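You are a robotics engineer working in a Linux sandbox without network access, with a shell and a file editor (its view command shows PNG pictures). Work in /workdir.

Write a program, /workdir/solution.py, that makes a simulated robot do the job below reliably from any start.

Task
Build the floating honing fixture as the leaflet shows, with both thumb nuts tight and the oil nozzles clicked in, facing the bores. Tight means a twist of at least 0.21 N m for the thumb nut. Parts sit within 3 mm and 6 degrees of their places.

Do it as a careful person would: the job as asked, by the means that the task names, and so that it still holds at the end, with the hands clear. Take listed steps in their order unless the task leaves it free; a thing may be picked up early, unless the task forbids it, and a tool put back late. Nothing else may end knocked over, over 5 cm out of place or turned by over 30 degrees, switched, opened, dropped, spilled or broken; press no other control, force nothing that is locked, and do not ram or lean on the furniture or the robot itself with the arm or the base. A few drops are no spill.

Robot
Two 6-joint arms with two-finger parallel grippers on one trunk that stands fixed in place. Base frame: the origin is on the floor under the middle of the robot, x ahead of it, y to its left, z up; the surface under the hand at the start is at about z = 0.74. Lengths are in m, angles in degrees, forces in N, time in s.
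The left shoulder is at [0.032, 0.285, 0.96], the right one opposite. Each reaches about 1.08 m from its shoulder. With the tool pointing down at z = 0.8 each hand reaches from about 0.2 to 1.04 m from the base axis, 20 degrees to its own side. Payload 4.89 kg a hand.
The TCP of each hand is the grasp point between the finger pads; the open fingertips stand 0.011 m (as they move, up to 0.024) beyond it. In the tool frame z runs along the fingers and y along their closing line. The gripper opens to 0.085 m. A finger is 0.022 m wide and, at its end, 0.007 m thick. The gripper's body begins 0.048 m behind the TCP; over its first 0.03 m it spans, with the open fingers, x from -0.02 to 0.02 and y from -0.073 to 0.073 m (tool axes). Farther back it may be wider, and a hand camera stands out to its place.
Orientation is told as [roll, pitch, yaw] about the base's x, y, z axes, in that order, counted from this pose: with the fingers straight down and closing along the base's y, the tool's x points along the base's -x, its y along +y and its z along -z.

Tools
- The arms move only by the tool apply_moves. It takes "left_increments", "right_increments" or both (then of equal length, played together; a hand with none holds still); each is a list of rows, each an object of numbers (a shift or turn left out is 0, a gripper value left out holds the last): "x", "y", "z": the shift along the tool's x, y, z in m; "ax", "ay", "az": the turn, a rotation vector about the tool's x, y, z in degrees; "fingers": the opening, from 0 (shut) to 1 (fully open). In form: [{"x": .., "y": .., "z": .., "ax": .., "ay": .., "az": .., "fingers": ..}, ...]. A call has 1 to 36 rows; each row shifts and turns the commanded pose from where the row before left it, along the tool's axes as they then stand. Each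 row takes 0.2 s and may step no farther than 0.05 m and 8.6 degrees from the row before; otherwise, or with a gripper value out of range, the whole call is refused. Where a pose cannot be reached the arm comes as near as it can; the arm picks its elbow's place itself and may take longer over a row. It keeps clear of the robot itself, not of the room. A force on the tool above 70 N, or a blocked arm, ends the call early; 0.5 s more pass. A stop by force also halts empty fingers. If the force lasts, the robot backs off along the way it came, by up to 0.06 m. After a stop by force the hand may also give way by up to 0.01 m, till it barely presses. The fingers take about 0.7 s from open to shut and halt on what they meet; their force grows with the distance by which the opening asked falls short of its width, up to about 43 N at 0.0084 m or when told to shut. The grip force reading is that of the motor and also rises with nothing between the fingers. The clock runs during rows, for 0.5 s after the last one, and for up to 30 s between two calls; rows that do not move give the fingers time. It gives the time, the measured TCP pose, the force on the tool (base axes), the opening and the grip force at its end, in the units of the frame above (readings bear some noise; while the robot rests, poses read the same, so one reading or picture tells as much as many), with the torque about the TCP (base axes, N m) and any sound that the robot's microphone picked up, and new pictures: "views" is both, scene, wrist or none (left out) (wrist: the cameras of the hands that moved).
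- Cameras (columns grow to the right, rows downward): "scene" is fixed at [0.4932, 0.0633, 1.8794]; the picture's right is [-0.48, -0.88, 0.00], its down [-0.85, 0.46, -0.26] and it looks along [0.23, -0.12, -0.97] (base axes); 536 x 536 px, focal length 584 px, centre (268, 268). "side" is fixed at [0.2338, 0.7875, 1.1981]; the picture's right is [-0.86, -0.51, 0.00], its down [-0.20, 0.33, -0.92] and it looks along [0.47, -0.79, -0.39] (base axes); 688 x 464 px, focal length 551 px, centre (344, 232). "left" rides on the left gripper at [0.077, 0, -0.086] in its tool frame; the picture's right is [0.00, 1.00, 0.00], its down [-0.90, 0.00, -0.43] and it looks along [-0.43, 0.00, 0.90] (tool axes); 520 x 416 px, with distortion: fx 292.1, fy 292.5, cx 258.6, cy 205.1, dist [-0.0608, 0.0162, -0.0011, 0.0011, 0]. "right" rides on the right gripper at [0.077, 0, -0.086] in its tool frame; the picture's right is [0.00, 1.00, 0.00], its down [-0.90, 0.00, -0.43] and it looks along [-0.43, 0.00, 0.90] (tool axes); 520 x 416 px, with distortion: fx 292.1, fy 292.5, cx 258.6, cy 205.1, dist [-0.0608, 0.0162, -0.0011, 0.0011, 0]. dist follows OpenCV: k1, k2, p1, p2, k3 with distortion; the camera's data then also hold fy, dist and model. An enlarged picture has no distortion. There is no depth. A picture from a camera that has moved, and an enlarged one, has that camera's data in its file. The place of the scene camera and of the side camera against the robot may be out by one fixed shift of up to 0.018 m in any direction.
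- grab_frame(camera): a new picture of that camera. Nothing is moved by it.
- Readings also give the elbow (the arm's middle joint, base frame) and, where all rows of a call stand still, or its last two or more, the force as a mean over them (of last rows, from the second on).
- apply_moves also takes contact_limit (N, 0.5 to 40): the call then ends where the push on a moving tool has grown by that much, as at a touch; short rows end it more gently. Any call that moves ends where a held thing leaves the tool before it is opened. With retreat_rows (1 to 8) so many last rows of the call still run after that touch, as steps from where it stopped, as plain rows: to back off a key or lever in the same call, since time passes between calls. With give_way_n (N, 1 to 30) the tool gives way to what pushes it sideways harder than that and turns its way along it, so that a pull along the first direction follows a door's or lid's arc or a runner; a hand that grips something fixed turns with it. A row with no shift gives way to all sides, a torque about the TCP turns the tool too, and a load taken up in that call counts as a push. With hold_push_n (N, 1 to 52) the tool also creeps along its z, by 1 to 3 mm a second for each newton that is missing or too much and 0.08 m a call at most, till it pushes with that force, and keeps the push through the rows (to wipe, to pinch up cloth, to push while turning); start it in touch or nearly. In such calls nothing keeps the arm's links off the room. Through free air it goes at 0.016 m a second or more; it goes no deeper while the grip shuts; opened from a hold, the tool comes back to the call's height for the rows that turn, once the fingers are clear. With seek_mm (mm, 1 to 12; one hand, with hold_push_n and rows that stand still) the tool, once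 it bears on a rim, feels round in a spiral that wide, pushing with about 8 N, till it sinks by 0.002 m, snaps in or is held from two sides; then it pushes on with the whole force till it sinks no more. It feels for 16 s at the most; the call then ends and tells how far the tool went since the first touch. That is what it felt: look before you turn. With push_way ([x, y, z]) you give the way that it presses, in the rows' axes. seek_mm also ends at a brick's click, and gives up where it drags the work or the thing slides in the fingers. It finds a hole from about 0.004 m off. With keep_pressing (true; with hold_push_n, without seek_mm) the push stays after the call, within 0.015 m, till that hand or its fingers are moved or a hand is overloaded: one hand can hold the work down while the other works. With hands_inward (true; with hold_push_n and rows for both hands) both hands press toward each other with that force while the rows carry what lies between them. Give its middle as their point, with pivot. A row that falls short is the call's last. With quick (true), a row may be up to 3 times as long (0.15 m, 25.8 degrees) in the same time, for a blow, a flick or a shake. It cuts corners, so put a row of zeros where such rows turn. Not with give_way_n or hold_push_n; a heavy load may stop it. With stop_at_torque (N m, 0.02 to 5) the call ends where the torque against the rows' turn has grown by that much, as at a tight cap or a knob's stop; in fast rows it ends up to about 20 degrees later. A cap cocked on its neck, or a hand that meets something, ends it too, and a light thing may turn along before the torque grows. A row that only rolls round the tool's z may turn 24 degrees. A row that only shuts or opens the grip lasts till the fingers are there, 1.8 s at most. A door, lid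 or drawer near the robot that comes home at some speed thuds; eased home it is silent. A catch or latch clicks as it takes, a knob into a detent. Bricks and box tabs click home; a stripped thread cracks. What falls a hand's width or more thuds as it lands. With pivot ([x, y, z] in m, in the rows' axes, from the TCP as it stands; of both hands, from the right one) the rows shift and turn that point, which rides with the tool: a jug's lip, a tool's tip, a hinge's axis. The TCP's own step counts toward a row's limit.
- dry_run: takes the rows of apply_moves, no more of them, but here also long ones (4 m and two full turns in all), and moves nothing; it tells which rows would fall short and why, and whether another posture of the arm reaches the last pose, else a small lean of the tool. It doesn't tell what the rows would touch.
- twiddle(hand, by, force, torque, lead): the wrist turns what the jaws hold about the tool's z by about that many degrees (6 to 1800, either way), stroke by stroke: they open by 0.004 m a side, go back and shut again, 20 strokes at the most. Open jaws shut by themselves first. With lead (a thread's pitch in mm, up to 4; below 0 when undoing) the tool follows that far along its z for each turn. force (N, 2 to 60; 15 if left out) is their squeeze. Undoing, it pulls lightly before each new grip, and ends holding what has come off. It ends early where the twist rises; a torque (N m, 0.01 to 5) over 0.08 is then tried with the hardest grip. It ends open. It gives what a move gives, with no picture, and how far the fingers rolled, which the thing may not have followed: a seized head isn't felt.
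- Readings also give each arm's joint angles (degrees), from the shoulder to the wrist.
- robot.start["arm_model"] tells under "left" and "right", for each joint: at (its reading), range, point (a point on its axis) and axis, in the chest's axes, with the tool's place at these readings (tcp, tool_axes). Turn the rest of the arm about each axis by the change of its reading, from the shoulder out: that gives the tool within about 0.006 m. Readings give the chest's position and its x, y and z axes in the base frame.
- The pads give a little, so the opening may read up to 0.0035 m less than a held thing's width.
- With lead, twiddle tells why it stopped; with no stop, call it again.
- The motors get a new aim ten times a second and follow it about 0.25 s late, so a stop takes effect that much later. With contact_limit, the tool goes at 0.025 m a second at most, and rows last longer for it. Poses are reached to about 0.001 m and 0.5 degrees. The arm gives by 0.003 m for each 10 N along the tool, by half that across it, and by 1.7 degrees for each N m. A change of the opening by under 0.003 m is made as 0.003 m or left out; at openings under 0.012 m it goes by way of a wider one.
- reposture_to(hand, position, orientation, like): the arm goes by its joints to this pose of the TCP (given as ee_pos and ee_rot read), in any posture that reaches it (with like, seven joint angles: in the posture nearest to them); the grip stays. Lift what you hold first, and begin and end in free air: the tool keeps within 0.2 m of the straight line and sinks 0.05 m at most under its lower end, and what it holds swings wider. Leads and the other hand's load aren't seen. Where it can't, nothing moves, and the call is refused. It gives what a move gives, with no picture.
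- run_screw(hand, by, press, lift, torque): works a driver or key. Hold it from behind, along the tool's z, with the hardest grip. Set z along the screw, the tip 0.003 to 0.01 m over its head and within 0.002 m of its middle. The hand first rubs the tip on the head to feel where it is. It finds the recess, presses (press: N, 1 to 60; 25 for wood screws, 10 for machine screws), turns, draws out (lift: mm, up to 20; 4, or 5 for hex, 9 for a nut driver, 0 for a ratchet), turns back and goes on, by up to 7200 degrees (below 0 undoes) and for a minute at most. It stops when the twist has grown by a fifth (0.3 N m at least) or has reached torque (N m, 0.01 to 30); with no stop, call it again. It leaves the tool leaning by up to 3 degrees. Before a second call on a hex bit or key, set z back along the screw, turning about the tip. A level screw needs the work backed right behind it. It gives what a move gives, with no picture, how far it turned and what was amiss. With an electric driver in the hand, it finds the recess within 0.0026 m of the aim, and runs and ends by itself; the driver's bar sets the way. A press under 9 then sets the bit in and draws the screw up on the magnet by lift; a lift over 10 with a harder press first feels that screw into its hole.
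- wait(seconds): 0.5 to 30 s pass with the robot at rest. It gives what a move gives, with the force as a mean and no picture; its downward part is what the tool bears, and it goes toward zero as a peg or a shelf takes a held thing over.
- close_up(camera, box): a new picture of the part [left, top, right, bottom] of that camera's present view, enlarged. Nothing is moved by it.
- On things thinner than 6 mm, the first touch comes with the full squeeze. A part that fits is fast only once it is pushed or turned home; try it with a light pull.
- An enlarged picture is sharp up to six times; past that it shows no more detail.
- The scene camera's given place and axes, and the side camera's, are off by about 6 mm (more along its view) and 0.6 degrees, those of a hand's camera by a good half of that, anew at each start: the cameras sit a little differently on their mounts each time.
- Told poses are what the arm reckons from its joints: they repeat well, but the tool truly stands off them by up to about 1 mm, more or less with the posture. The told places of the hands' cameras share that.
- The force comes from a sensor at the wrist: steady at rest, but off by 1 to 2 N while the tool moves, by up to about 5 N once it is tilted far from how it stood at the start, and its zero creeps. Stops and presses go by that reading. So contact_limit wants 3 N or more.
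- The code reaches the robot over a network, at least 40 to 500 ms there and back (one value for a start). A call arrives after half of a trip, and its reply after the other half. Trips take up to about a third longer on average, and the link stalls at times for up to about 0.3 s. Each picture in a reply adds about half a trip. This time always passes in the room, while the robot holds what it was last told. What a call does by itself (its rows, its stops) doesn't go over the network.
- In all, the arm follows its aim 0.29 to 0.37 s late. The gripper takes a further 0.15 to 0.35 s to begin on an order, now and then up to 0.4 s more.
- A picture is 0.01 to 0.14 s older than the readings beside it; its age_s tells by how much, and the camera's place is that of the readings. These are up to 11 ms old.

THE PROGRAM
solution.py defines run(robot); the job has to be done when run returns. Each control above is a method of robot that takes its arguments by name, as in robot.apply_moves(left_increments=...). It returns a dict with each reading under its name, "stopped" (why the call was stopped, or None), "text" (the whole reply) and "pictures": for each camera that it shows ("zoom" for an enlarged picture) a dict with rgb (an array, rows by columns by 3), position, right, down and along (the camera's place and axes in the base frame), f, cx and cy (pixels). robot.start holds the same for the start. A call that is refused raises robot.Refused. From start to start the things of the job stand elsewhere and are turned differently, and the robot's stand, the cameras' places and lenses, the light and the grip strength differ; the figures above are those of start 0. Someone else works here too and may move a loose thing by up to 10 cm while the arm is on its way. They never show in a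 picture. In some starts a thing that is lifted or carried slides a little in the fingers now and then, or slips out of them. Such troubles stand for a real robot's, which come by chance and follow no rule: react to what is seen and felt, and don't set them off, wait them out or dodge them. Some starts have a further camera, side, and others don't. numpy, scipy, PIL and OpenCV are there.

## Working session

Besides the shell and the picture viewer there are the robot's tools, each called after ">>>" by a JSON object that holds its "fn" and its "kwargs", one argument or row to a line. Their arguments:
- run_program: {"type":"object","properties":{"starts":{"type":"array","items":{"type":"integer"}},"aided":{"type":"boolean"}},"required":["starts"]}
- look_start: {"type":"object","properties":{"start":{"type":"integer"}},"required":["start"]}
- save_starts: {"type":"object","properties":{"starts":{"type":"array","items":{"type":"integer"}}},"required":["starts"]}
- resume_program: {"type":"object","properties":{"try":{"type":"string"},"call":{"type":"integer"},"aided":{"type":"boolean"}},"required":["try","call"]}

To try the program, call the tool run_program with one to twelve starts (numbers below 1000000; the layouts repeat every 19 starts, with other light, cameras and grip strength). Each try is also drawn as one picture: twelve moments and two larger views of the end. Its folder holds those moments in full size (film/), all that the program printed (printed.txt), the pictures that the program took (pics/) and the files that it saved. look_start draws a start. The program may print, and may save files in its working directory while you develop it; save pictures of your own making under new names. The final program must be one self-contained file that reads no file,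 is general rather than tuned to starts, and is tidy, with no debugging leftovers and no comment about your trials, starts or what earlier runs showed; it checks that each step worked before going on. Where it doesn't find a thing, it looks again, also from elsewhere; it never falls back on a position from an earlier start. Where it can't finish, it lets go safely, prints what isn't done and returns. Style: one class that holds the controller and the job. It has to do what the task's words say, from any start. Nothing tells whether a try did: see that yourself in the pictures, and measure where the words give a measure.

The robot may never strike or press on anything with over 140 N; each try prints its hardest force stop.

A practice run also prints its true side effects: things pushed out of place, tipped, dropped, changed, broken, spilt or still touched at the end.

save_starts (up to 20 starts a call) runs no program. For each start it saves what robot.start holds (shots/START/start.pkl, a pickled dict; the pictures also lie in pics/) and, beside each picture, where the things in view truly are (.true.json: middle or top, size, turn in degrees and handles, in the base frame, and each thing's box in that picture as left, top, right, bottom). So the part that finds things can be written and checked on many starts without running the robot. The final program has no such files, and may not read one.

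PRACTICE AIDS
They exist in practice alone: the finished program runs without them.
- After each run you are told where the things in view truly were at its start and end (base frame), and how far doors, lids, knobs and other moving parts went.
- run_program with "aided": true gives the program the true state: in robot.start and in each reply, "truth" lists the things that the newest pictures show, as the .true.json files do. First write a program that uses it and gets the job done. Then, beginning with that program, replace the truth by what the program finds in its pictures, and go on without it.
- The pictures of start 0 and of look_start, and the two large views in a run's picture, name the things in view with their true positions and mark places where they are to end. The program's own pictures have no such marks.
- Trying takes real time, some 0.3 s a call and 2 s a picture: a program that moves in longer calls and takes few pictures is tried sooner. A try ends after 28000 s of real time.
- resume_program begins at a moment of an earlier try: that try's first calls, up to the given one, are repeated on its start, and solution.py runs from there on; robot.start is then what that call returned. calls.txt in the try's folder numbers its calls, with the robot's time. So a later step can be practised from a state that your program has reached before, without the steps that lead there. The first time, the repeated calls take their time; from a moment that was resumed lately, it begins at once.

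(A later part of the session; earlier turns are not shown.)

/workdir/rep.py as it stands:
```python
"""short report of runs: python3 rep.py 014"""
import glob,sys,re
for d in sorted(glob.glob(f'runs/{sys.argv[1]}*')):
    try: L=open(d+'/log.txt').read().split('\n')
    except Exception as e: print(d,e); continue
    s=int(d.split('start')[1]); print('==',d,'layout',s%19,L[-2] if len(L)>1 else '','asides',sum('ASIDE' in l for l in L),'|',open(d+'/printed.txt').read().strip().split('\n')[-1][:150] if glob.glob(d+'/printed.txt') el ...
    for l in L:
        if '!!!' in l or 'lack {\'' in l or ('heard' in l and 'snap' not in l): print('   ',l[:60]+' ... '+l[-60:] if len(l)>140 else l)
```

```bash
cd /workdir && ls && wc -l src/*.py && python3 rep.py 016 | head -150
```

```text
C10.npy
__pycache__
build.sh
devlib.py
devwrap.py
dv.py
e1.py
e2.py
e3.py
e4.py
e5.py
e6.py
e7.py
e8.py
ed.py
geo.py
main.py
main_old.py
mem.log
mg.py
mont.py
o0.txt
o1.txt
pics
rep.py
resume.txt
runs
s1.out
s2.out
shots
showlog.py
sim.py
simall.sh
solution.py
src
src_v1
src_v2
start0
t1.py
t10.py
t11.py
t12.py
t13.py
t14.py
t15.py
t16.py
t17.py
t18.py
t19.py
t2.py
t20.py
t21.py
t22.py
t23.py
t3.py
t4.py
t5.py
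t6.py
t7.out
t7.py
t8.py
t9.py
tail_dev.py
tail_exp.py
tail_inj.py
tail_mosaic.py
v
worlds.pkl
   147 src/1_geometry.py
   217 src/2_shapes.py
   386 src/3_vision.py
   478 src/4_planning.py
   776 src/5_job.py
  2004 total
== runs/016_start102 layout 7 [663 1444s] cpu 118 asides 4 | The hands are not clear.
    [56 118s] !!! dropped on purpose: guide sleeve
    [132 236s] !!! the float ring is not where it was seen
    [173 299s] !!! the nest has slipped out of the left hand
    [232 381s] !!! the nest does not go in
    [323 516s] !!! dropped on purpose: spacer
    [419 687s] !!! the thumb nut has slipped out of the right hand
    [463 758s] !!! dropped on purpose: thumb nut
    [623 1393s] !!! the nozzle does not sit right
    [643 1420s]   ~ apply_moves {} [0.8594, 0.1373, 0.8692] F [1.6, 0.2, -0.7] T [-0.03, 0.22, 0.01] op 0.016 heard: pop
    [663 1444s] !!! the nozzle does not go in
    [663 1444s] !!! clear there is no free spot on the table
    [663 1444s] !!! clear there is no free spot on the table
    [663 1444s] !!! clear there is no free spot on the table
    [663 1444s] !!! clear there is no free spot on the table
    [663 1444s] !!! clear there is no free spot on the table
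    [663 1444s] !!! clear there is no free spot on the table
    [663 1444s] !!! clear there is no free spot on the table
    [663 1444s] !!! clear there is no free spot on the table
    [663 1444s] !!! clear there is no free spot on the table
    [663 1444s] !!! clear there is no free spot on the table
    [663 1444s] !!! clear there is no free spot on the table
    [663 1444s] !!! clear there is no free spot on the table
== runs/016_start103 layout 8 [646 1723s] cpu 129 asides 4 | The fixture is built.
    [53 119s] !!! dropped on purpose: guide sleeve
    [74 161s] !!! dropped on purpose: guide sleeve
    [140 287s] !!! dropped on purpose: float ring
    [184 379s] !!! dropped on purpose: float ring
    [239 488s] !!! dropped on purpose: nest
    [362 738s] !!! dropped on purpose: spacer
    [449 935s] !!! dropped on purpose: bridge
== runs/016_start112 layout 17 [550 1516s] cpu 84 asides 6 | The fixture is built.
    [69 170s] !!! dropped on purpose: guide sleeve
    [111 250s] !!! the left hand has missed the guide sleeve
== runs/016_start95 layout 0 [423 879s] cpu 129 asides 1 | Not fitted: 1 x spacer, 1 x bridge, 2 x thumb nut, 2 x nozzle
    [111 257s] !!! dropped on purpose: float ring
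    [242 514s] !!! dropped on purpose: bushing
    [290 602s] !!! dropped on purpose: spacer
    [328 678s] !!! no spacer can be gripped
    [343 709s] !!! no spacer can be gripped
    [358 740s] !!! no spacer can be gripped
    [373 772s] !!! no spacer can be gripped
    [389 805s] !!! no spacer can be gripped
    [405 838s] !!! no spacer can be gripped
    [421 870s] !!! no spacer can be gripped
== runs/016_start97 layout 2 [587 1583s] cpu 95 asides 4 | The fixture is built.
    [42 97s] lack {'float ring': 1}
    [89 197s] !!! the left hand has missed the bridge
    [207 424s] !!! dropped on purpose: bushing
    [277 547s] !!! dropped on purpose: spacer
    [471 1334s]   ~ apply_moves {} [0.8247, 0.1643, 0.9417] F [-0.3, -0.2, 0.8] T [0.0, -0.03, -0.01] op 0.0848 heard: thud
    [471 1334s] !!! dropped on purpose: nozzle
== runs/016_start99 layout 4 [612 1602s] cpu 130 asides 3 | The hands are not clear.
    [185 380s] !!! the left hand has missed the nest
    [275 550s] !!! dropped on purpose: spacer
    [358 734s] !!! dropped on purpose: bridge
    [369 741s] survey [('bridge', 735, 136, 774, 1.0, 0.83)] lack {'thumb nut': 1}
    [493 1383s] !!! dropped on purpose: nozzle
    [570 1536s] !!! the nozzle does not sit right
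    [589 1569s]   ~ apply_moves {} [0.8615, 0.1359, 0.8674] F [- ...  op 0.0158 heard: pop | stops so far: 1, the hardest at 70 N
    [612 1602s] !!! the nozzle does not go in
    [612 1602s] !!! clear there is no free spot on the table
    [612 1602s] !!! clear there is no free spot on the table
    [612 1602s] !!! clear there is no free spot on the table
    [612 1602s] !!! clear there is no free spot on the table
    [612 1602s] !!! clear there is no free spot on the table
    [612 1602s] !!! clear there is no free spot on the table
    [612 1602s] !!! clear there is no free spot on the table
    [612 1602s] !!! clear there is no free spot on the table
    [612 1602s] !!! clear there is no free spot on the table
    [612 1602s] !!! clear there is no free spot on the table
    [612 1602s] !!! clear there is no free spot on the table
```

```bash
cd /workdir && sed -n 1,520p src/5_job.py
```

```text
# ---------------------------------------------------------------------------------------------
# The controller and the job. A step that goes wrong raises RuntimeError and is tried again.
# ---------------------------------------------------------------------------------------------

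HOVER = 60.0
TABLE_GUESS = 740.0
NUT_TORQUE, NUT_PITCH, NUT_RUN = 0.3, 1.25, 2200
GRIP_PUSH = 30
TRIES = 7


def plan_of(cost, hand, part, pick, place=None, drag=None):
    """What to do next with a part: bring it to a place, drag it that way, or else set it aside."""
    return Record(cost=cost, hand=hand, part=part, pick=pick, place=place, drag=drag)


class FixtureBuilder:
    def __init__(self, robot):
        self.robot = robot
        self.readings = dict(robot.start)
        self.lenses = robot.start["pictures"]
        self.shoulders = {hand: self.shoulder_of(hand) for hand in HANDS}
        self.mounts = {hand: inverse(self.tool(hand)) @ told_pose(self.lenses[hand]) for hand in HANDS}
        self.corrections = {camera: np.eye(4) for camera in self.lenses}
        self.woods = {camera: wood_chroma(picture["rgb"]) for camera, picture in self.lenses.items()}
        self.holds = dict.fromkeys(HANDS)
        self.clicked = False
        self.plate = None
        self.plate_poses = {}
        self.things = []
        self.doubts = []
        self.drops = []
        self.shaken = False
        self.table = TABLE_GUESS

    # ---- Moving -------------------------------------------------------------------------------

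    def shoulder_of(self, hand):
        points = self.readings["arm_model"][hand]["point"]
        local = np.array([points[0][0], points[0][1], points[1][2]])
        return 1000 * (self.readings["chest position"] + local @ np.array(self.readings["chest axes"]))

    def tool(self, hand):
        pose = frame(1000 * np.array(self.readings[hand + "_ee_pos"]))
        pose[:3, :3] = Rotation.from_euler("xyz", self.readings[hand + "_ee_rot"], degrees=True).as_matrix()
        return pose @ DOWN

    def opening(self, hand):
        return 1000 * self.readings[hand + "_opening"]

    def call(self, control, **arguments):
        """Runs a control of the robot, notes its readings and sees that nothing has left the fingers."""
        try:
            self.readings.update(getattr(self.robot, control)(**arguments))
        except self.robot.Refused as refusal:
            raise RuntimeError(f"{control} was refused: {refusal}") from refusal
        self.clicked |= "snap" in self.readings["text"] or "click" in self.readings["text"]
        for hand, hold in self.holds.items():
            if hold and self.opening(hand) < hold.width - 6:
                self.holds[hand] = None
                self.drops.append(self.tool(hand)[:2, 3])
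                raise RuntimeError(f"the {hold.part.kind} has slipped out of the {hand} hand")
        return self.readings["stopped"]

    def play(self, hand, rows, **options):
        """Plays rows till they end or are stopped; tells why they were stopped."""
        for first in range(0, len(rows), 36):
            stopped = self.call("apply_moves", **{hand + "_increments": rows[first:first + 36]}, **options)
            if stopped:
                return stopped
        return None

    def move(self, hand, *goals, stride=32.0, **options):
        rows, pose = [], self.tool(hand)
        for goal in goals:
            way = inverse(pose) @ goal
            count = int(max(norm(way[:3, 3]) / stride, norm(turn_of(way)) / 8.3)) + 1
            turn = turn_of(way) / count
            for index in range(count):
                shift = way[:3, 3] @ frame(turn=index * turn)[:3, :3] / count / 1000
                rows.append(dict(zip(("x", "y", "z", "ax", "ay", "az"), map(float, (*shift, *turn)))))
            pose = goal
        return self.play(hand, rows, **options)

    def miss(self, hand, goal):
        """How far the tool is off a pose, a degree counting as two millimetres."""
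        way = inverse(self.tool(hand)) @ goal
        return max(norm(way[:3, 3]), 2 * norm(turn_of(way)))

    def reach(self, hand, *goals, within=3.0, **options):
        """Moves through free air and sees that the last pose is reached."""
        stopped = self.move(hand, *goals, **options)
        for _ in range(2):
            if not stopped and self.miss(hand, goals[-1]) > within:
                stopped = self.move(hand, goals[-1], **options)
        if stopped or self.miss(hand, goals[-1]) > 6:
            raise RuntimeError(f"the {hand} hand did not get through: {stopped or 'out of reach'}")

    def rise(self, hand, height):
        self.reach(hand, within_reach(self.shoulders[hand], shifted(self.tool(hand), height * Z)), stride=15)

    def set_opening(self, hand, opening):
        if abs(self.opening(hand) - opening) > 2:
            self.play(hand, [{"fingers": float(np.clip(opening / FULL_OPENING, 0, 1))}])

    def travel(self, hand, goal):
        """Up, across and down to a pose, with the hand, its load and the arm clear of all things."""
        shoulder, hold, start = self.shoulders[hand], self.holds[hand], self.tool(hand)
        if self.miss(hand, goal) < 2:
            return
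        if not self.holds[self.other(hand)]:
            self.park(self.other(hand))
        clouds = hand_clouds(hold.width, hold.width) if hold else hand_clouds(0, FULL_OPENING)
        load = np.vstack([*clouds, carry(hold.grip, SHAPES[hold.part.kind].cloud[::5])] if hold else clouds)
        way = clear_way(shoulder, arc(shoulder, start, goal), load, self.ground().wide)
        if way[0][2, 3] > start[2, 3] + 3:
            self.reach(hand, way[0], within=6, stride=20)
        self.reach(hand, *way[1:], stride=45)
        goal = within_reach(shoulder, goal)
        if self.miss(hand, goal) > 3:
            self.reach(hand, goal, stride=20, contact_limit=12)

    @staticmethod
    def other(hand):
        return HANDS[hand == "left"]

    def park(self, hand):
        """Takes a hand to its own side, out of the other's way and out of the scene camera's."""
        shoulder, start = self.shoulders[hand], self.tool(hand)
        goal = frame(shoulder + (300, 130 * np.sign(shoulder[1]), 40)) @ DOWN
        if self.miss(hand, goal) > 20:
            way = [within_reach(shoulder, shifted(pose, max(0, self.table + 190 - pose[2, 3]) * Z))
                   for pose in arc(shoulder, start, goal)]
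            self.reach(hand, way[0], within=6, stride=20)
            self.reach(hand, *way[1:], within=6, stride=45)

    # ---- Looking ------------------------------------------------------------------------------

    def ground(self, *ignored):
        held = [hold.part for hold in self.holds.values() if hold]
        return relief(without(self.things, *ignored, *held), self.table)

    def close_up(self, camera, box_of_pixels):
        return self.robot.close_up(camera=camera, box=[int(edge) for edge in box_of_pixels])["pictures"]["zoom"]

    def sharp_picture(self, camera, count):
        """The camera's whole view, from count by count enlarged parts."""
        height, width = self.lenses[camera]["rgb"].shape[:2]
        size = np.array([width, height]) // count + 2
        corners = product(*(np.linspace(0, end, count).astype(int) for end in (width, height) - size))
        return mosaic([self.close_up(camera, (*corner, *(corner + size))) for corner in corners])

    def scene_view(self):
        for hand in HANDS:
            self.park(hand)
        picture = self.sharp_picture("scene", 3)
        return view_of(picture, told_pose(picture) @ self.corrections["scene"], self.woods["scene"])

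    def hand_view(self, hand, points=None):
        """A view from a hand's camera, enlarged to the given points."""
        lens, tool = self.lenses[hand], self.tool(hand)
        size = np.array(lens["rgb"].shape[1::-1])
        low, span = np.zeros(2), size
        if points is not None:
            camera = Record(pose=tool @ self.mounts[hand], f=lens["f"], centre=np.array([lens["cx"], lens["cy"]]))
            pixels = np.clip(project(camera, points), 0, size)
            span = size * np.clip(((np.ptp(pixels, axis=0) + 30) / size).max(), 0.2, 1)
            low = np.clip((pixels.min(0) + pixels.max(0) - span) / 2, 0, size - span)
        picture = self.close_up(hand, (*low, *(low + span)))
        opening = self.holds[hand].width if self.holds[hand] else self.opening(hand)
        fingers, body = hand_solids(opening, opening)
        return view_of(picture, told_pose(picture) @ self.corrections[hand], self.woods[hand],
                       placed(fingers + body[:3], tool))

    def viewpoint(self, hand, point, roll, offset):
        """The hand upright, rolled against its arm, with the point at that offset from it."""
        shoulder = self.shoulders[hand]
        tool = frame(point, (posture(shoulder, frame(point) @ DOWN).swivel - roll) * Z) @ DOWN
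        return within_reach(shoulder, tool @ frame(-np.array(offset)))

    def look_down_at(self, hand, point, roll, offset):
        self.travel(hand, self.viewpoint(hand, point, roll, offset))
        self.set_opening(hand, FULL_OPENING)
        return self.hand_view(hand)

    def touch_plate(self, hand):
        """The height at which this hand's fingertips meet the plate."""
        ground, shoulder = self.ground(), self.shoulders[hand]
        spots = carry(self.plate.pose, grid((-30, 30), spread(75, 15)))
        yaw = heading(self.plate.pose[:3, 0])
        tools = [frame(spot + (tip_reach(0) + 2) * Z, yaw * Z) @ DOWN for spot in spots]
        tool = min(tools, key=lambda pose: access(shoulder, pose, 0, ground)[0] + 0.004 * abs(pose[1, 3] - spots[:, 1].mean()))
        self.travel(hand, shifted(tool, 25 * Z))
        self.set_opening(hand, 0)
        self.reach(hand, shifted(tool, 8 * Z), contact_limit=6)
        if not self.move(hand, shifted(tool, -14 * Z), stride=1.2, contact_limit=4):
            raise RuntimeError("the fingers did not meet the plate")
        height = self.tool(hand)[2, 3] - tip_reach(0)
        self.rise(hand, 30)
        return height

    def calibrate(self, hand):
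        """Finds how the hand's camera sits, and where the plate is for this arm, from several views."""
        shape, views = SHAPES["plate"], []
        for roll, offset in ((-120, (20, 0, 150)), (0, (40, 90, 210)), (0, (40, -90, 210)), (120, (10, 0, 130))):
            views.append(self.look_down_at(hand, carry(self.plate.pose, 12 * X), roll, offset))
            views[-1].blockers += solids_of(thing for thing in self.things if thing.loose)
        fits = [search(shape, [self.plate.pose], grid(spread(40, 2), spread(40, 2)), view, 3.0,
                       [5, 5, 20, 0.01, 0.01, 2], 1)[0] for view in views]
        self.move_world(frame(np.mean([found.pose[:3, 3] for found in fits], axis=0),
                              np.mean([heading(found.pose[:3, 0]) for found in fits]) * Z))
        pose = self.plate.pose.copy()
        pose[2, 3] = self.touch_plate(hand)
        result = fit(shape, pose, views, [5, 5, 0.01, 0.01, 0.01, 2], 4.0, mount_slack=[4, 4, 4, 0.6, 0.6, 0.6])
        if result.support < 0.6:
            raise RuntimeError(f"the {hand} camera does not show the plate clearly")
        self.corrections[hand] = self.corrections[hand] @ result.mount
        self.plate_poses[hand] = result.pose
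        self.move_world(result.pose)

    def move_world(self, plate_pose):
        """Takes everything known along with a better measure of the plate."""
        change = plate_pose @ inverse(self.plate.pose)
        for thing in self.things:
            thing.pose = change @ thing.pose
        camera = told_pose(self.lenses["scene"])
        self.corrections["scene"] = inverse(camera) @ change @ camera @ self.corrections["scene"]
        self.table = plate_pose[2, 3] - PLATE_HEIGHT

    def get_bearings(self):
        view = self.scene_view()
        plates = find_plate(view, self.table)
        if not plates or plates[0].merit < 0.5:
            raise RuntimeError("the base plate is not to be seen")
        found = plates[0].pose
        pose = frame((*found[:2, 3], self.table + PLATE_HEIGHT), heading(found[:3, 0]) * Z)
        change = pose @ inverse(found)
        view.pose = change @ view.pose
        fit(SHAPES["plate"], pose, [view], [0.01] * 6, 2.0, mount_slack=[5, 5, 5, 0.3, 0.3, 0.3])
        self.corrections["scene"] = inverse(told_pose(self.lenses["scene"])) @ view.pose
        self.plate = Record(kind="plate", pose=pose, loose=False)
        self.things = [self.plate] + find_surroundings(view, self.plate)
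        self.things += find_loose_parts(view, self.things, self.table)
        for hand in HANDS:
            self.calibrate(hand)
        self.look_around()

    def survey(self):
        """Finds all loose parts anew; what was measured closely is kept where it still holds."""
        view, measured = self.scene_view(), [part for part in self.loose() if part.measured]
        self.things = without(self.things, *self.loose())
        for part in find_loose_parts(view, self.things, self.table, self.doubts):
            self.things.append(next((old for old in measured if coincide(old, part)), part))
        self.look_around()

    def covers(self):
        """The bridge, if it lies on top of something that it may hide."""
        return [part for part in self.loose("bridge") if not lies_flat("bridge", part.pose, self.table) and not part.moves]

    def look_around(self):
        """Looks with the hands' cameras for the parts that the scene camera does not show: where
        something was dropped, then all over the bench."""
        spots = self.drops[-1:] + [(x, side * y) for side in (1, -1)
                                   for x, y in ((780, 60), (780, 330), (620, 480), (520, 160))]
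        for x, y in spots:
            if not any(lacking(self.things, kind) for kind in PART_COUNTS) or self.covers():
                return
            view = self.look_down_at(HANDS[int(y < 0)], (x, y, self.table), 0, (10, 0, 220))
            self.things += find_loose_parts(view, self.things, self.table, self.doubts)
        self.doubts = []

    def part_view(self, hand, part, margin=8):
        reach = SHAPES[part.kind].extent + margin
        view = self.hand_view(hand, np.vstack([centre_of(part) + reach * spokes(8), cloud_of(part)[::7]]))
        view.blockers += solids_of(near(without(self.things, part), centre_of(part), 60))
        return view

    def inspect(self, hand, part):
        """Measures a loose part closely with the hand's camera."""
        shape, view = unmarked(SHAPES[part.kind]), self.part_view(hand, part)
        fixed = near(without(self.things, *self.loose()), centre_of(part), 80)
        lowest = cloud_of(part)[:, 2].min()
        turns, lifts = (0,), (0,)
        if part.kind in ("bridge", "nozzle") or lowest > self.table + 3:
            lifts = [lift for lift in spread(15, 3) if lowest + lift > self.table - 4]
        if not upright(part.pose):
            turns = (0, -5, 5)
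< truncated 14 characters >= [turned_about(part.pose, turn * Z, centre_of(part)) for turn in turns]
        fits = search(shape, poses, grid(spread(14, 2), spread(14, 2), lifts), view, 2.0, [3, 3, 4, 6, 6, 6])
        best = likeliest(shape, fits, fixed, self.table)
        if best.merit < 0.66:
            wider = self.part_view(hand, part, 40)
            claim(wider, [(SHAPES[thing.kind], thing.pose) for thing in fixed], 1.0)
            other = likeliest(shape, find_again(part.kind, wider, part.pose), fixed, self.table)
            if other.merit > max(best.merit + 0.06, 0.55):
                best, view = other, wider
        part.measured = best.merit > 0.45
        if not part.measured:
            self.doubts.append(Record(kind=part.kind, pose=part.pose))
            raise RuntimeError(f"the {part.kind} is not where it was seen")
        floor = floor_at(self.plate, carry(best.pose, shape.middle))
        props = solids_of(near(without(self.things, part), centre_of(part), shape.extent + 40))
        part.pose = settled(part.kind, best, view, floor, props)

    def inspect_seat(self, hand, part, place):
        """Sees that a part, which has just been let go, sits at its place; tells how far it is turned."""
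        shape, seat = SHAPES[part.kind], self.plate_poses[hand] @ place
        part.pose = seat
        view = self.part_view(hand, part)
        found = fit(shape, seat, [view], [2, 2, 1.5, 2, 2, 1], 2.0)
        part.pose = turned_to_match(part.kind, found.pose, view)
        way = inverse(seat) @ part.pose
        if found.merit < 0.45 or norm(way[:3, 3] * (1, 1, 0.8)) > STEPS[part.kind].play or angle_between(way[:3, 2], Z) > 5:
            raise RuntimeError(f"the {part.kind} does not sit right")
        return wrapped(heading(way[:3, 0]), SYMMETRY.get(part.kind, 1))

    def inspect_hold(self, hand, watcher=None):
        """Measures how the part sits in the fingers, as it may have slid; the other hand may watch."""
        hold, tool = self.holds[hand], self.tool(hand)
        shape, pose = SHAPES[hold.part.kind], tool @ hold.grip
        view = self.hand_view(watcher or hand, carry(pose, shape.cloud[::7]))
        view.blockers += solids_of(near(without(self.things, hold.part), carry(pose, shape.middle), 80))
        if watcher:
            view.blockers += placed(sum(hand_solids(hold.width, hold.width), []), tool)
        pads = carry(tool, (tip_reach(hold.width) - 5) * Z)
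        poses = [turned_about(pose, turn * tool[:3, 1], pads) for turn in spread(16, 4)]
        shifts = grid(spread(9, 1.5), spread(3, 1.5), spread(9, 1.5)) @ tool[:3, :3].T
        roll = 10 if hold.part.kind == "nozzle" else 1.5
        fits = [fit(shape, pose, [view], [1, 1, 0.3, roll / 3, 1.5, 2], 1.0, tool)]
        fits += search(shape, poses, shifts, view, 1.5, [3, 2, 3, roll, 6, 3], 2, tool)
        best = max(fits, key=lambda found: found.support + 0.1 * found.colour + 0.05 * (found is fits[0]))
        if best.support < 0.45:
            raise RuntimeError(f"the {hold.part.kind} sits askew in the {hand} hand")
        hold.grip = inverse(tool) @ (turned_to_match("nozzle", best.pose, view) if hold.part.kind == "nozzle" else best.pose)

    def inspect_plate(self, hand):
        """Measures the plate anew for this arm as it now stands."""
        view, hold = self.hand_view(hand), self.holds[hand]
        view.blockers += placed(SHAPES[hold.part.kind].solids, self.tool(hand) @ hold.grip)
        view.blockers += solids_of(near(without(self.things, self.plate, hold.part), self.plate.pose[:3, 3], 140))
        found = fit(SHAPES["plate"], self.plate_poses[hand], [view], [0.8, 0.8, 0.01, 0.01, 0.01, 0.1], 1.2)
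        return found.pose if found.support > 0.5 else self.plate_poses[hand]

    # ---- Planning -----------------------------------------------------------------------------

    def pick_options(self, hand, part, ground):
        tool = self.tool(hand)

        def turn_cost(pose):
            way = inverse(tool) @ shifted(pose, HOVER * Z)
            return min(norm(way[:3, 3]) / 30 + np.arccos(np.clip((np.trace(way) - 2) / 2, -1, 1)), 0.8)

        return grip_options(self.shoulders[hand], grips_of(part.kind, part.pose), part.pose, ground, 40, turn_cost)

    def loose(self, kind=None):
        return [thing for thing in self.things if thing.loose and kind in (None, thing.kind)]

    def plan_aside(self, part, patience=2):
        """The grip that moves a part to a free spot, or else one of the parts that are in its way."""
        others = sorted(near(without(self.loose(), part), centre_of(part), 150),
                        key=lambda other: distance(solids_of([other]), cloud_of(part)[::9]).min())
        covers = [other for other in others if lies_on(other, part)]
        ground = self.ground(part)
        plans = [plan_of(pick.cost + 7 * (1 + part.moves), hand, part, pick)
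                 for hand in HANDS if not covers for pick in self.pick_options(hand, part, ground).values()]
        for other in (covers or others[:4]) if patience else ():
            if not plans and (covers or any(self.pick_options(hand, part, self.ground(part, other)) for hand in HANDS)):
                plans = [Record(**{**vars(plan), "cost": plan.cost + 7}) for plan in self.plan_aside(other, patience - 1)]
        if not plans and not covers and part.kind == "bridge":
            plans = [plan for hand in HANDS for plan in self.plan_drags(hand, part, ground)]
        elif not plans and not covers and part.measured:
            plans = self.plan_shoves(part, ground)
        return sorted(plans, key=lambda plan: plan.cost)[:1]

    def plan_drags(self, hand, part, ground):
        """The clear ways to slide the bridge, where it cannot be lifted, over the table toward an arm."""
        shoulder, cloud, plans = self.shoulders[hand], cloud_of(part)[::7], []
        picks = grip_options(shoulder, dragging_grips(), part.pose, ground).values()
        for pick, way in product(sorted(picks, key=lambda each: each.cost)[:3], spokes(48)):
            for drag in np.arange(20, 241, 20)[:, None] * way:
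                gain = norm(centre_of(part) - shoulder) - norm(centre_of(part) + drag - shoulder)
                if gain < 5 or heights_over(ground.easy, cloud + drag).min() < -2:
                    break
                if access(shoulder, shifted(pick.tool, drag), pick.grip.width, ground)[0] == np.inf:
                    break
                plans.append(plan_of(60 + pick.cost - gain / 8, hand, part, pick, drag=drag))
        return plans

    def plan_shoves(self, part, ground):
        """The clear ways to push a part, which cannot be gripped where it lies, with the shut fingers."""
        cloud, with_part, plans = cloud_of(part)[::3], self.ground(), []
        for way in spokes(16):
            rubs = [(heights_over(ground.tight, cloud + gone * way) < -2).sum() for gone in range(0, 71, 10)]
            length = 10 * np.argmax(np.append(rubs, np.inf) > rubs[0] + 1) - 10
            options = []
            for hand, shoulder in self.shoulders.items() if length >= 30 else ():
                for tool, cost in shoving_poses(shoulder, part, way):
                    cost += access(shoulder, tool, 0, with_part)[0]
                    for gone in range(length, 0, -10) if cost < np.inf else ():
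                        cost += access(shoulder, shifted(tool, gone * way), 0, ground)[0] / 5
                    options.append(plan_of(cost, hand, part, Record(tool=tool, opening=0), drag=length * way))
            for plan in sorted((option for option in options if option.cost < np.inf), key=lambda each: each.cost)[:1]:
                moved = Record(kind=part.kind, pose=shifted(part.pose, (length - 7) * way))
                picks = [pick.cost for hand in HANDS for pick in self.pick_options(hand, moved, ground).values()]
                plan.cost += 60 + min(picks + [80]) + centre_of(moved)[0] / 20
                plans.append(plan)
        return plans

    def plan_direct(self, part, places):
        """The grips after which a part can go to one of the places without being set down."""
        ground, plans = self.ground(part), []
        if any(lies_on(other, part) for other in near(without(self.loose(), part), centre_of(part), 100)):
            return plans
        for hand in HANDS:
            picks = self.pick_options(hand, part, ground)
            for place in places if picks else ():
                lying = part.kind == "nozzle" and not upright(part.pose)
                puts = self.put_options(self.other(hand) if lying else hand, part.kind, place, ground)
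                if lying:
                    keys = [key for key in picks if key[0] == "stem" and abs(key[1]) <= 20 and 30 <= key[2] <= 46 and not key[-1]]
                    meetings = [(picks[key], self.meeting(hand, inverse(picks[key].grip.pose), 14, puts)) for key in keys]
                    pairs = [(pick, meeting.cost / 2) for pick, meeting in meetings if meeting]
                else:
                    pairs = [(picks[key], puts[key].cost) for key in picks.keys() & puts.keys()]
                plans += [plan_of(pick.cost + 2 * cost, hand, part, pick, place) for pick, cost in pairs]
        return plans

    def put_options(self, hand, kind, place, ground):
        grips = [grip for grip in standing_grips(kind) if kind != "thumb nut" or grip.key[0] == 0]
        return grip_options(self.shoulders[hand], grips, self.plate.pose @ place, ground, STEPS[kind].depth + 8)

    def plan(self, kind, places):
        """The next move on the way to bringing a part of this kind to one of the places."""
        on_plate = self.on_plate()
        if any(part.kind != kind for part in on_plate):
            parts = [part for part in on_plate if part.kind != kind]
            plans = [plan for part in parts for plan in self.plan_aside(part)]
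        elif lacking(self.things, kind) and self.covers():
            parts = self.covers()
            plans = self.plan_aside(parts[0])
        else:
            parts = on_plate or self.loose(kind)
            plans = [plan for part in parts for plan in self.plan_direct(part, places)]
            ground = self.ground(*parts)
            if not plans and not any(self.put_options(hand, kind, place, ground) for hand in HANDS for place in places):
                spot = (self.plate.pose @ places[0])[:3, 3]
                parts = near(without(self.loose(), *parts), spot, 100)
            if min((plan.cost for plan in plans), default=np.inf) > 9:
                plans += [plan for part in parts for plan in self.plan_aside(part)]
        plans += [self.plan_look(part) for part in parts if not part.measured]
        if not plans:
            raise RuntimeError(f"no {kind} can be gripped")
        return min(plans, key=lambda plan: plan.cost)

    def plan_look(self, part):
        """A close look at a part, for when no grip on it is known."""
        hand = HANDS[int(centre_of(part)[1] < 0)]
        return plan_of(500, hand, part, Record(tool=self.viewpoint(hand, centre_of(part), 0, (10, 0, 40))))

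    def on_plate(self):
        return [part for part in self.loose() if lies_on(part, self.plate)]

    def meeting(self, giver, grip, width, puts):
        """Where the giver holds out a nozzle so that the other hand can take it by one of the puts' grips."""
        taker, best = self.other(giver), None
        side = np.sign(self.shoulders[taker][1])
        for put in sorted(puts.values(), key=lambda option: option.cost):
            if best and put.cost > best.cost or not hands_clear(grip @ put.grip.pose, width, put.grip.width):
                continue
            for yaw, lean in product((0, -25, 25), (45, 30, 60)):
                pose = frame((620, 0, self.table + 130), yaw * Z) @ spin(X, -side * lean)
                pose = pose @ spin(Z, side * 90 - heading(grip[2, :3])) @ frame(-55 * Z)
                give, take = pose @ inverse(grip), pose @ put.grip.pose
                cost = 2 * put.cost + abs(yaw) / 25 + abs(lean - 45) / 15
                cost += strain(self.shoulders[giver], give) + strain(self.shoulders[taker], take)
                if max(give[2, 2], take[2, 2]) < -0.45 and cost < (best.cost if best else np.inf):
                    best = Record(cost=cost, tool=give, grip=put.grip)
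        return best

    def free_spot(self, hand):
        """A tool pose that sets the held part down on a clear spot which both arms reach."""
        hold, shoulder, ground = self.holds[hand], self.shoulders[hand], self.ground()
        kind, tool = hold.part.kind, self.tool(hand)
        pose = levelled(kind, tool @ hold.grip, self.table, hold.up)
        tips = carry(pose @ inverse(hold.grip), hand_clouds(hold.width, hold.width + 9)[0])[:, 2].min()
        pose = shifted(pose, max(0, self.table + 1 - tips) * Z - carry(pose, SHAPES[kind].middle) * (1, 1, 0))
        room = cv2.distanceTransform((ground.tight < self.table + 1).astype(np.uint8), cv2.DIST_L2, 3)
        footprint, choices = carry(pose, SHAPES[kind].cloud[::23]), []
        for turn, spot in product(range(0, 360, 30), grid(range(530, 780, 20), spread(300, 20))):
            gap = pixel_values(room, map_cells(carry(frame(spot, turn * Z), footprint)), 0).min()
            if gap > 22:
                far = max(norm((spot - each)[:2]) for each in self.shoulders.values())
                goal = frame(spot, turn * Z) @ pose @ inverse(hold.grip)
                cost = max(0, 55 - gap) / 6 + max(0, far - 800) / 15 + norm((spot - tool[:3, 3])[:2]) / 200
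                choices.append((cost + norm(turn_of(inverse(tool) @ goal)) / 120, goal))
        best = Record(cost=np.inf)
        for cost, goal in sorted(choices, key=lambda choice: choice[0]):
            if cost < best.cost:
                effort, opening = access(shoulder, goal, hold.width, ground)
                best = min(best, Record(cost=cost + effort, tool=goal, opening=opening), key=lambda each: each.cost)
        if best.cost == np.inf:
            raise RuntimeError("there is no free spot on the table")
        return best

    def put_option(self, hand, target):
        """The best tool pose that brings the held part to a target. A nut has to be on the tool's axis."""
        hold, ground, tool = self.holds[hand], self.ground(), self.tool(hand)
        kind, options = hold.part.kind, []
        for pose in twins(kind, target):
            goal = pose @ inverse(hold.grip)
            cost, opening = access(self.shoulders[hand], shifted(goal, 1.5 * Z), hold.width, ground, STEPS[kind].depth)
            cost += norm(turn_of(inverse(tool) @ goal)) / 60
            options.append(Record(cost=cost, tool=goal, opening=opening, grip=hold))
        best = min(options, key=lambda option: option.cost)
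        askew = angle_between(hold.grip[:3, 2], -Z) > 3 or norm(hold.grip[:2, 3]) > 2.5
        if best.cost == np.inf or kind == "thumb nut" and askew:
            raise RuntimeError(f"the {kind} cannot be put in as it is held")
        return best
```

```bash
cd /workdir && sed -n 520,800p src/5_job.py
```

```text
        return best

    # ---- Handling -----------------------------------------------------------------------------

    def close_on(self, hand, part, grip):
        opening = self.opening(hand)
        self.set_opening(hand, 0)
        if abs(self.opening(hand) + 1 - grip.width) > 4.5:
            self.set_opening(hand, opening)
            self.doubts.append(Record(kind=part.kind, pose=part.pose))
            raise RuntimeError(f"the {hand} hand has missed the {part.kind}")
        self.holds[hand] = Record(part=part, grip=inverse(self.tool(hand)) @ part.pose, width=grip.width, up=grip.up)

    def come_down(self, hand, part, pick):
        self.set_opening(hand, pick.opening)
        self.reach(hand, shifted(pick.tool, 35 * Z), within=1.0, stride=15)
        if self.move(hand, pick.tool, stride=4, contact_limit=6) and self.tool(hand)[2, 3] > pick.tool[2, 3] + 2:
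            raise RuntimeError(f"the fingers met something beside the {part.kind}")

    def grasp(self, hand, part, pick):
        self.come_down(hand, part, pick)
        self.close_on(hand, part, pick.grip)

    def let_go(self, hand, opening, height=HOVER):
        hold, self.holds[hand] = self.holds[hand], None
        hold.part.pose = self.tool(hand) @ hold.grip
        self.set_opening(hand, opening)
        self.rise(hand, height)
        self.set_opening(hand, FULL_OPENING)

    def set_aside(self, hand):
        part, spot = self.holds[hand].part, self.free_spot(hand)
        self.travel(hand, shifted(spot.tool, 25 * Z))
        self.move(hand, shifted(spot.tool, -6 * Z), stride=3, contact_limit=4)
        self.let_go(hand, spot.opening)
        part.pose = levelled(part.kind, part.pose, self.table)
        if part.pose[2, 2] < -0.7 and part.kind not in ONE_WAY_UP:
            part.pose = overturned(part.kind, part.pose)
        part.moves += 1

    def drag(self, hand, part, pick, way):
        """Slides a part over the table: held, or pushed by the shut fingers."""
        if pick.opening:
            self.grasp(hand, part, pick)
        else:
            self.come_down(hand, part, pick)
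        start, lift = self.tool(hand), (2 if pick.opening else 0) * Z
        self.move(hand, shifted(start, lift), shifted(start, way + lift), stride=4, contact_limit=12)
        gone = self.tool(hand)[:3, 3] - start[:3, 3] - lift
        if pick.opening:
            self.move(hand, shifted(start, gone))
            self.let_go(hand, pick.opening)
        else:
            part.pose = shifted(part.pose, max(0, norm(gone) - 7) * unit(way))
            self.move(hand, shifted(start, gone - 4 * unit(way)))
            self.rise(hand, HOVER)

    def fetch(self, kind, places):
        """Ends with a part of this kind in a hand, gripped so that it can go to one of the places."""
        seen = None
        for _ in range(16):
            plan = self.plan(kind, places)
            hand, part, hover = plan.hand, plan.part, shifted(plan.pick.tool, HOVER * Z)
            if seen is not part or self.miss(hand, hover) > 30:
                self.travel(hand, hover)
                self.set_opening(hand, FULL_OPENING)
                self.inspect(hand, part)
                seen = part
                continue
            if plan.drag is not None:
                self.drag(hand, part, plan.pick, plan.drag)
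            else:
                self.grasp(hand, part, plan.pick)
                self.rise(hand, 25)
                if plan.place is not None:
                    return hand, plan.place
                self.set_aside(hand)
            if part.kind == "bridge" and any(lacking(self.things, each) for each in PART_COUNTS):
                self.survey()
            seen = None
        raise RuntimeError(f"no good grip on the {kind} was found")

    def hand_over(self, giver, place):
        """Passes a nozzle, held by its stem, to the other hand, which takes it by the head."""
        taker, hold = self.other(giver), self.holds[giver]
        self.inspect_hold(giver)
        meeting = self.meeting(giver, hold.grip, hold.width, self.put_options(taker, "nozzle", place, self.ground()))
        if not meeting:
            raise RuntimeError("the nozzle cannot be passed on as it is held")
        self.travel(giver, meeting.tool)
        self.travel(taker, self.tool(giver) @ hold.grip @ meeting.grip.pose @ frame(-55 * Z))
        self.set_opening(taker, FULL_OPENING)
        self.inspect_hold(giver, taker)
        hold.part.pose = self.tool(giver) @ hold.grip
        tool = hold.part.pose @ meeting.grip.pose
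        self.set_opening(taker, 34)
        self.reach(taker, tool @ frame(-35 * Z), within=1.0, stride=10)
        self.reach(taker, tool, stride=4, contact_limit=6)
        self.close_on(taker, hold.part, meeting.grip)
        self.holds[giver], self.holds[taker].up = None, unit(Y + Z)
        self.set_opening(giver, 34)
        self.reach(giver, self.tool(giver) @ frame(-80 * Z), stride=15)
        return taker

    def lower_in(self, hand, kind, place):
        """Lines the held part up over its place and lowers it as far as it goes by itself."""
        step, put = STEPS[kind], self.put_option(hand, self.plate_poses[hand] @ place)
        self.travel(hand, shifted(put.tool, step.hover * Z))
        for _ in range(3):
            self.inspect_hold(hand)
            put = self.put_option(hand, self.inspect_plate(hand) @ place)
            self.reach(hand, shifted(put.tool, (step.depth + 5) * Z), within=0.6, stride=8)
            self.move(hand, shifted(put.tool, -3.5 * Z), stride=2.5, contact_limit=9)
            if self.tool(hand)[2, 3] < put.tool[2, 3] + step.rest:
                return put
            self.rise(hand, put.tool[2, 3] + step.hover - self.tool(hand)[2, 3])
        raise RuntimeError(f"the {kind} does not go in")

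    def screw_down(self, hand):
        """Starts a nut on its stud and runs it down till it has twice stood the twist. A nut that
        jams on the way, or never comes tight, is taken off again."""
        self.play(hand, [{"az": 10.0}] * 9, hold_push_n=5)
        hold, self.holds[hand] = self.holds[hand], None
        rolled = stops = 0
        while stops < 2 and rolled < 2 * NUT_RUN:
            stopped = self.call("twiddle", hand=hand, by=900, torque=NUT_TORQUE, lead=NUT_PITCH)
            stops = stops + 1 if "torque" in (stopped or "") else 0
            rolled += max(self.readings["fingers rolled"], 100)
        if stops == 2 and rolled > 0.7 * NUT_RUN:
            return self.rise(hand, HOVER)
        for _ in range(5):
            if "come off" in (self.call("twiddle", hand=hand, by=-900, lead=-NUT_PITCH) or ""):
                self.holds[hand] = hold
                break
        raise RuntimeError("the thumb nut does not run down its stud")

    def click_in(self, hand, put):
        """Pushes a nozzle into its hole till it is heard to take. Where that needs more than the grip
        can hold, the shut fingers press on its head."""
        part = self.holds[hand].part
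        self.move(hand, shifted(put.tool, -9 * Z), stride=1.5, contact_limit=GRIP_PUSH)
        self.move(hand, shifted(self.tool(hand), 3 * Z))
        self.let_go(hand, put.opening, put.tool[2, 3] + HOVER - self.tool(hand)[2, 3])
        if not self.clicked:
            self.inspect(hand, part)
            tool = put.tool.copy()
            tool[:3, 3] = carry(part.pose, 92 * Z) - tip_reach(0) * tool[:3, 2]
            self.set_opening(hand, 0)
            self.reach(hand, shifted(tool, 10 * Z), within=0.6, stride=10)
            self.move(hand, shifted(tool, -5 * Z), stride=1.5, contact_limit=4)
            for force in (15, 25, 35, 44, 52):
                if not self.clicked:
                    self.play(hand, [{}] * 6, hold_push_n=force, push_way=(-tool[2, :3]).tolist())
            self.rise(hand, 40)
            self.set_opening(hand, FULL_OPENING)
        if not self.clicked:
            raise RuntimeError("the nozzle does not click in")

    def turn_back(self, hand, part, put, turn):
        """Turns a nozzle in its hole."""
        self.grasp(hand, part, Record(**{**vars(put), "tool": turned_about(put.tool, turn * Z, part.pose[:3, 3])}))
        self.reach(hand, put.tool, within=0.6)
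        self.let_go(hand, put.opening)

    def centre_nest(self, nest):
        """A nest floats along its slots. If it has been pushed off its middle, the fingers squeeze it back."""
        grips = [grip.pose for grip in standing_grips("nest") if grip.key[0] == 0 and abs(grip.pose[0, 1]) > 0.99]
        tools = [(hand, self.plate_poses[hand] @ nest.place @ frame(3 * Z) @ grip)
                 for hand in HANDS for grip in grips]
        hand, tool = min(tools, key=lambda each: strain(self.shoulders[each[0]], shifted(each[1], HOVER * Z)))
        self.travel(hand, shifted(tool, HOVER * Z))
        self.set_opening(hand, FULL_OPENING)
        seat, view = self.plate_poses[hand] @ nest.place, self.part_view(hand, nest, 14)
        view.blockers = [solid for solid in view.blockers if norm(solid[0][:2, 3] - seat[:2, 3]) > 1]
        fits = search(SHAPES["nest"], [seat], spread(12, 1)[:, None] * seat[:3, 0], view, 1.0, [2] + [0.3] * 5, 3)
        off = min((norm(found.pose[:2, 3] - seat[:2, 3]) for found in fits[:1] if found.support > 0.4), default=9)
        if off > 1.5:
            self.come_down(hand, nest, Record(tool=tool, opening=62 + 2 * off))
            self.set_opening(hand, 52)
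            self.set_opening(hand, 64)
            self.rise(hand, HOVER)

    # ---- The job ------------------------------------------------------------------------------

    def open_places(self, kind):
        taken = [thing.place for thing in self.things if thing.kind == kind and not thing.loose]
        return without(STEPS[kind].places, *taken)

    def fit_part(self, kind):
        """Brings a part of this kind to one of its open places and makes it fast there."""
        if self.shaken and not self.on_plate():
            nozzles = [thing.place[1, 3] for thing in self.things if thing.kind == "nozzle" and not thing.loose]
            for nest in self.things:
                if nest.kind == "nest" and not nest.loose and nest.place[1, 3] not in nozzles:
                    self.centre_nest(nest)
            self.shaken = False
        hand, place = self.fetch(kind, self.open_places(kind))
        part = self.holds[hand].part
        if kind == "nozzle" and not upright(part.pose):
            hand = self.hand_over(hand, place)
        self.clicked = False
        put = self.lower_in(hand, kind, place)
        if kind == "thumb nut":
            self.screw_down(hand)
        elif kind == "nozzle":
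            self.click_in(hand, put)
        else:
            self.let_go(hand, put.opening)
        turn = self.inspect_seat(hand, part, place)
        for _ in range(3):
            if kind == "nozzle" and abs(turn) > 3:
                self.turn_back(hand, part, put, turn)
                turn = self.inspect_seat(hand, part, place)
        if abs(turn) > 5:
            raise RuntimeError(f"the {kind} is turned the wrong way")
        part.pose, part.loose, part.place = self.plate.pose @ place, False, place

    def clear_hands(self):
        """Draws the hands out of whatever they were at, sets down what they hold and parks them."""
        for hand in sorted(HANDS, key=lambda each: bool(self.holds[each])):
            tool = self.tool(hand)
            if not self.holds[hand] and norm(tool[:3, 3] - self.tool(self.other(hand))[:3, 3]) < 150:
                self.reach(hand, tool @ frame(-60 * Z), stride=15)
            if self.holds[hand]:
                self.set_aside(hand)
            self.park(hand)
            self.set_opening(hand, FULL_OPENING)

    def persist(self, action, *arguments, survey=False):
        """Does a step and tells whether it worked. After a mishap it clears the hands, looks at the
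        table anew if that is asked for, and tries again."""
        for attempt in range(TRIES):
            try:
                if attempt:
                    self.clear_hands()
                if attempt and survey:
                    self.survey()
                action(*arguments)
                return True
            except RuntimeError as mishap:
                print(f"Mishap: {mishap}.")
                self.shaken = True
        return False

    def build(self):
        going = self.persist(self.get_bearings)
        for kind in STEPS:
            while going and self.open_places(kind):
                going = self.persist(self.fit_part, kind, survey=True)
        missing = [f"{len(self.open_places(kind))} x {kind}" for kind in STEPS if self.open_places(kind)]
        print("Not fitted: " + ", ".join(missing) if missing else "The fixture is built.")
        if not self.persist(self.clear_hands):
            print("The hands are not clear.")


def run(robot):
    FixtureBuilder(robot).build()
```

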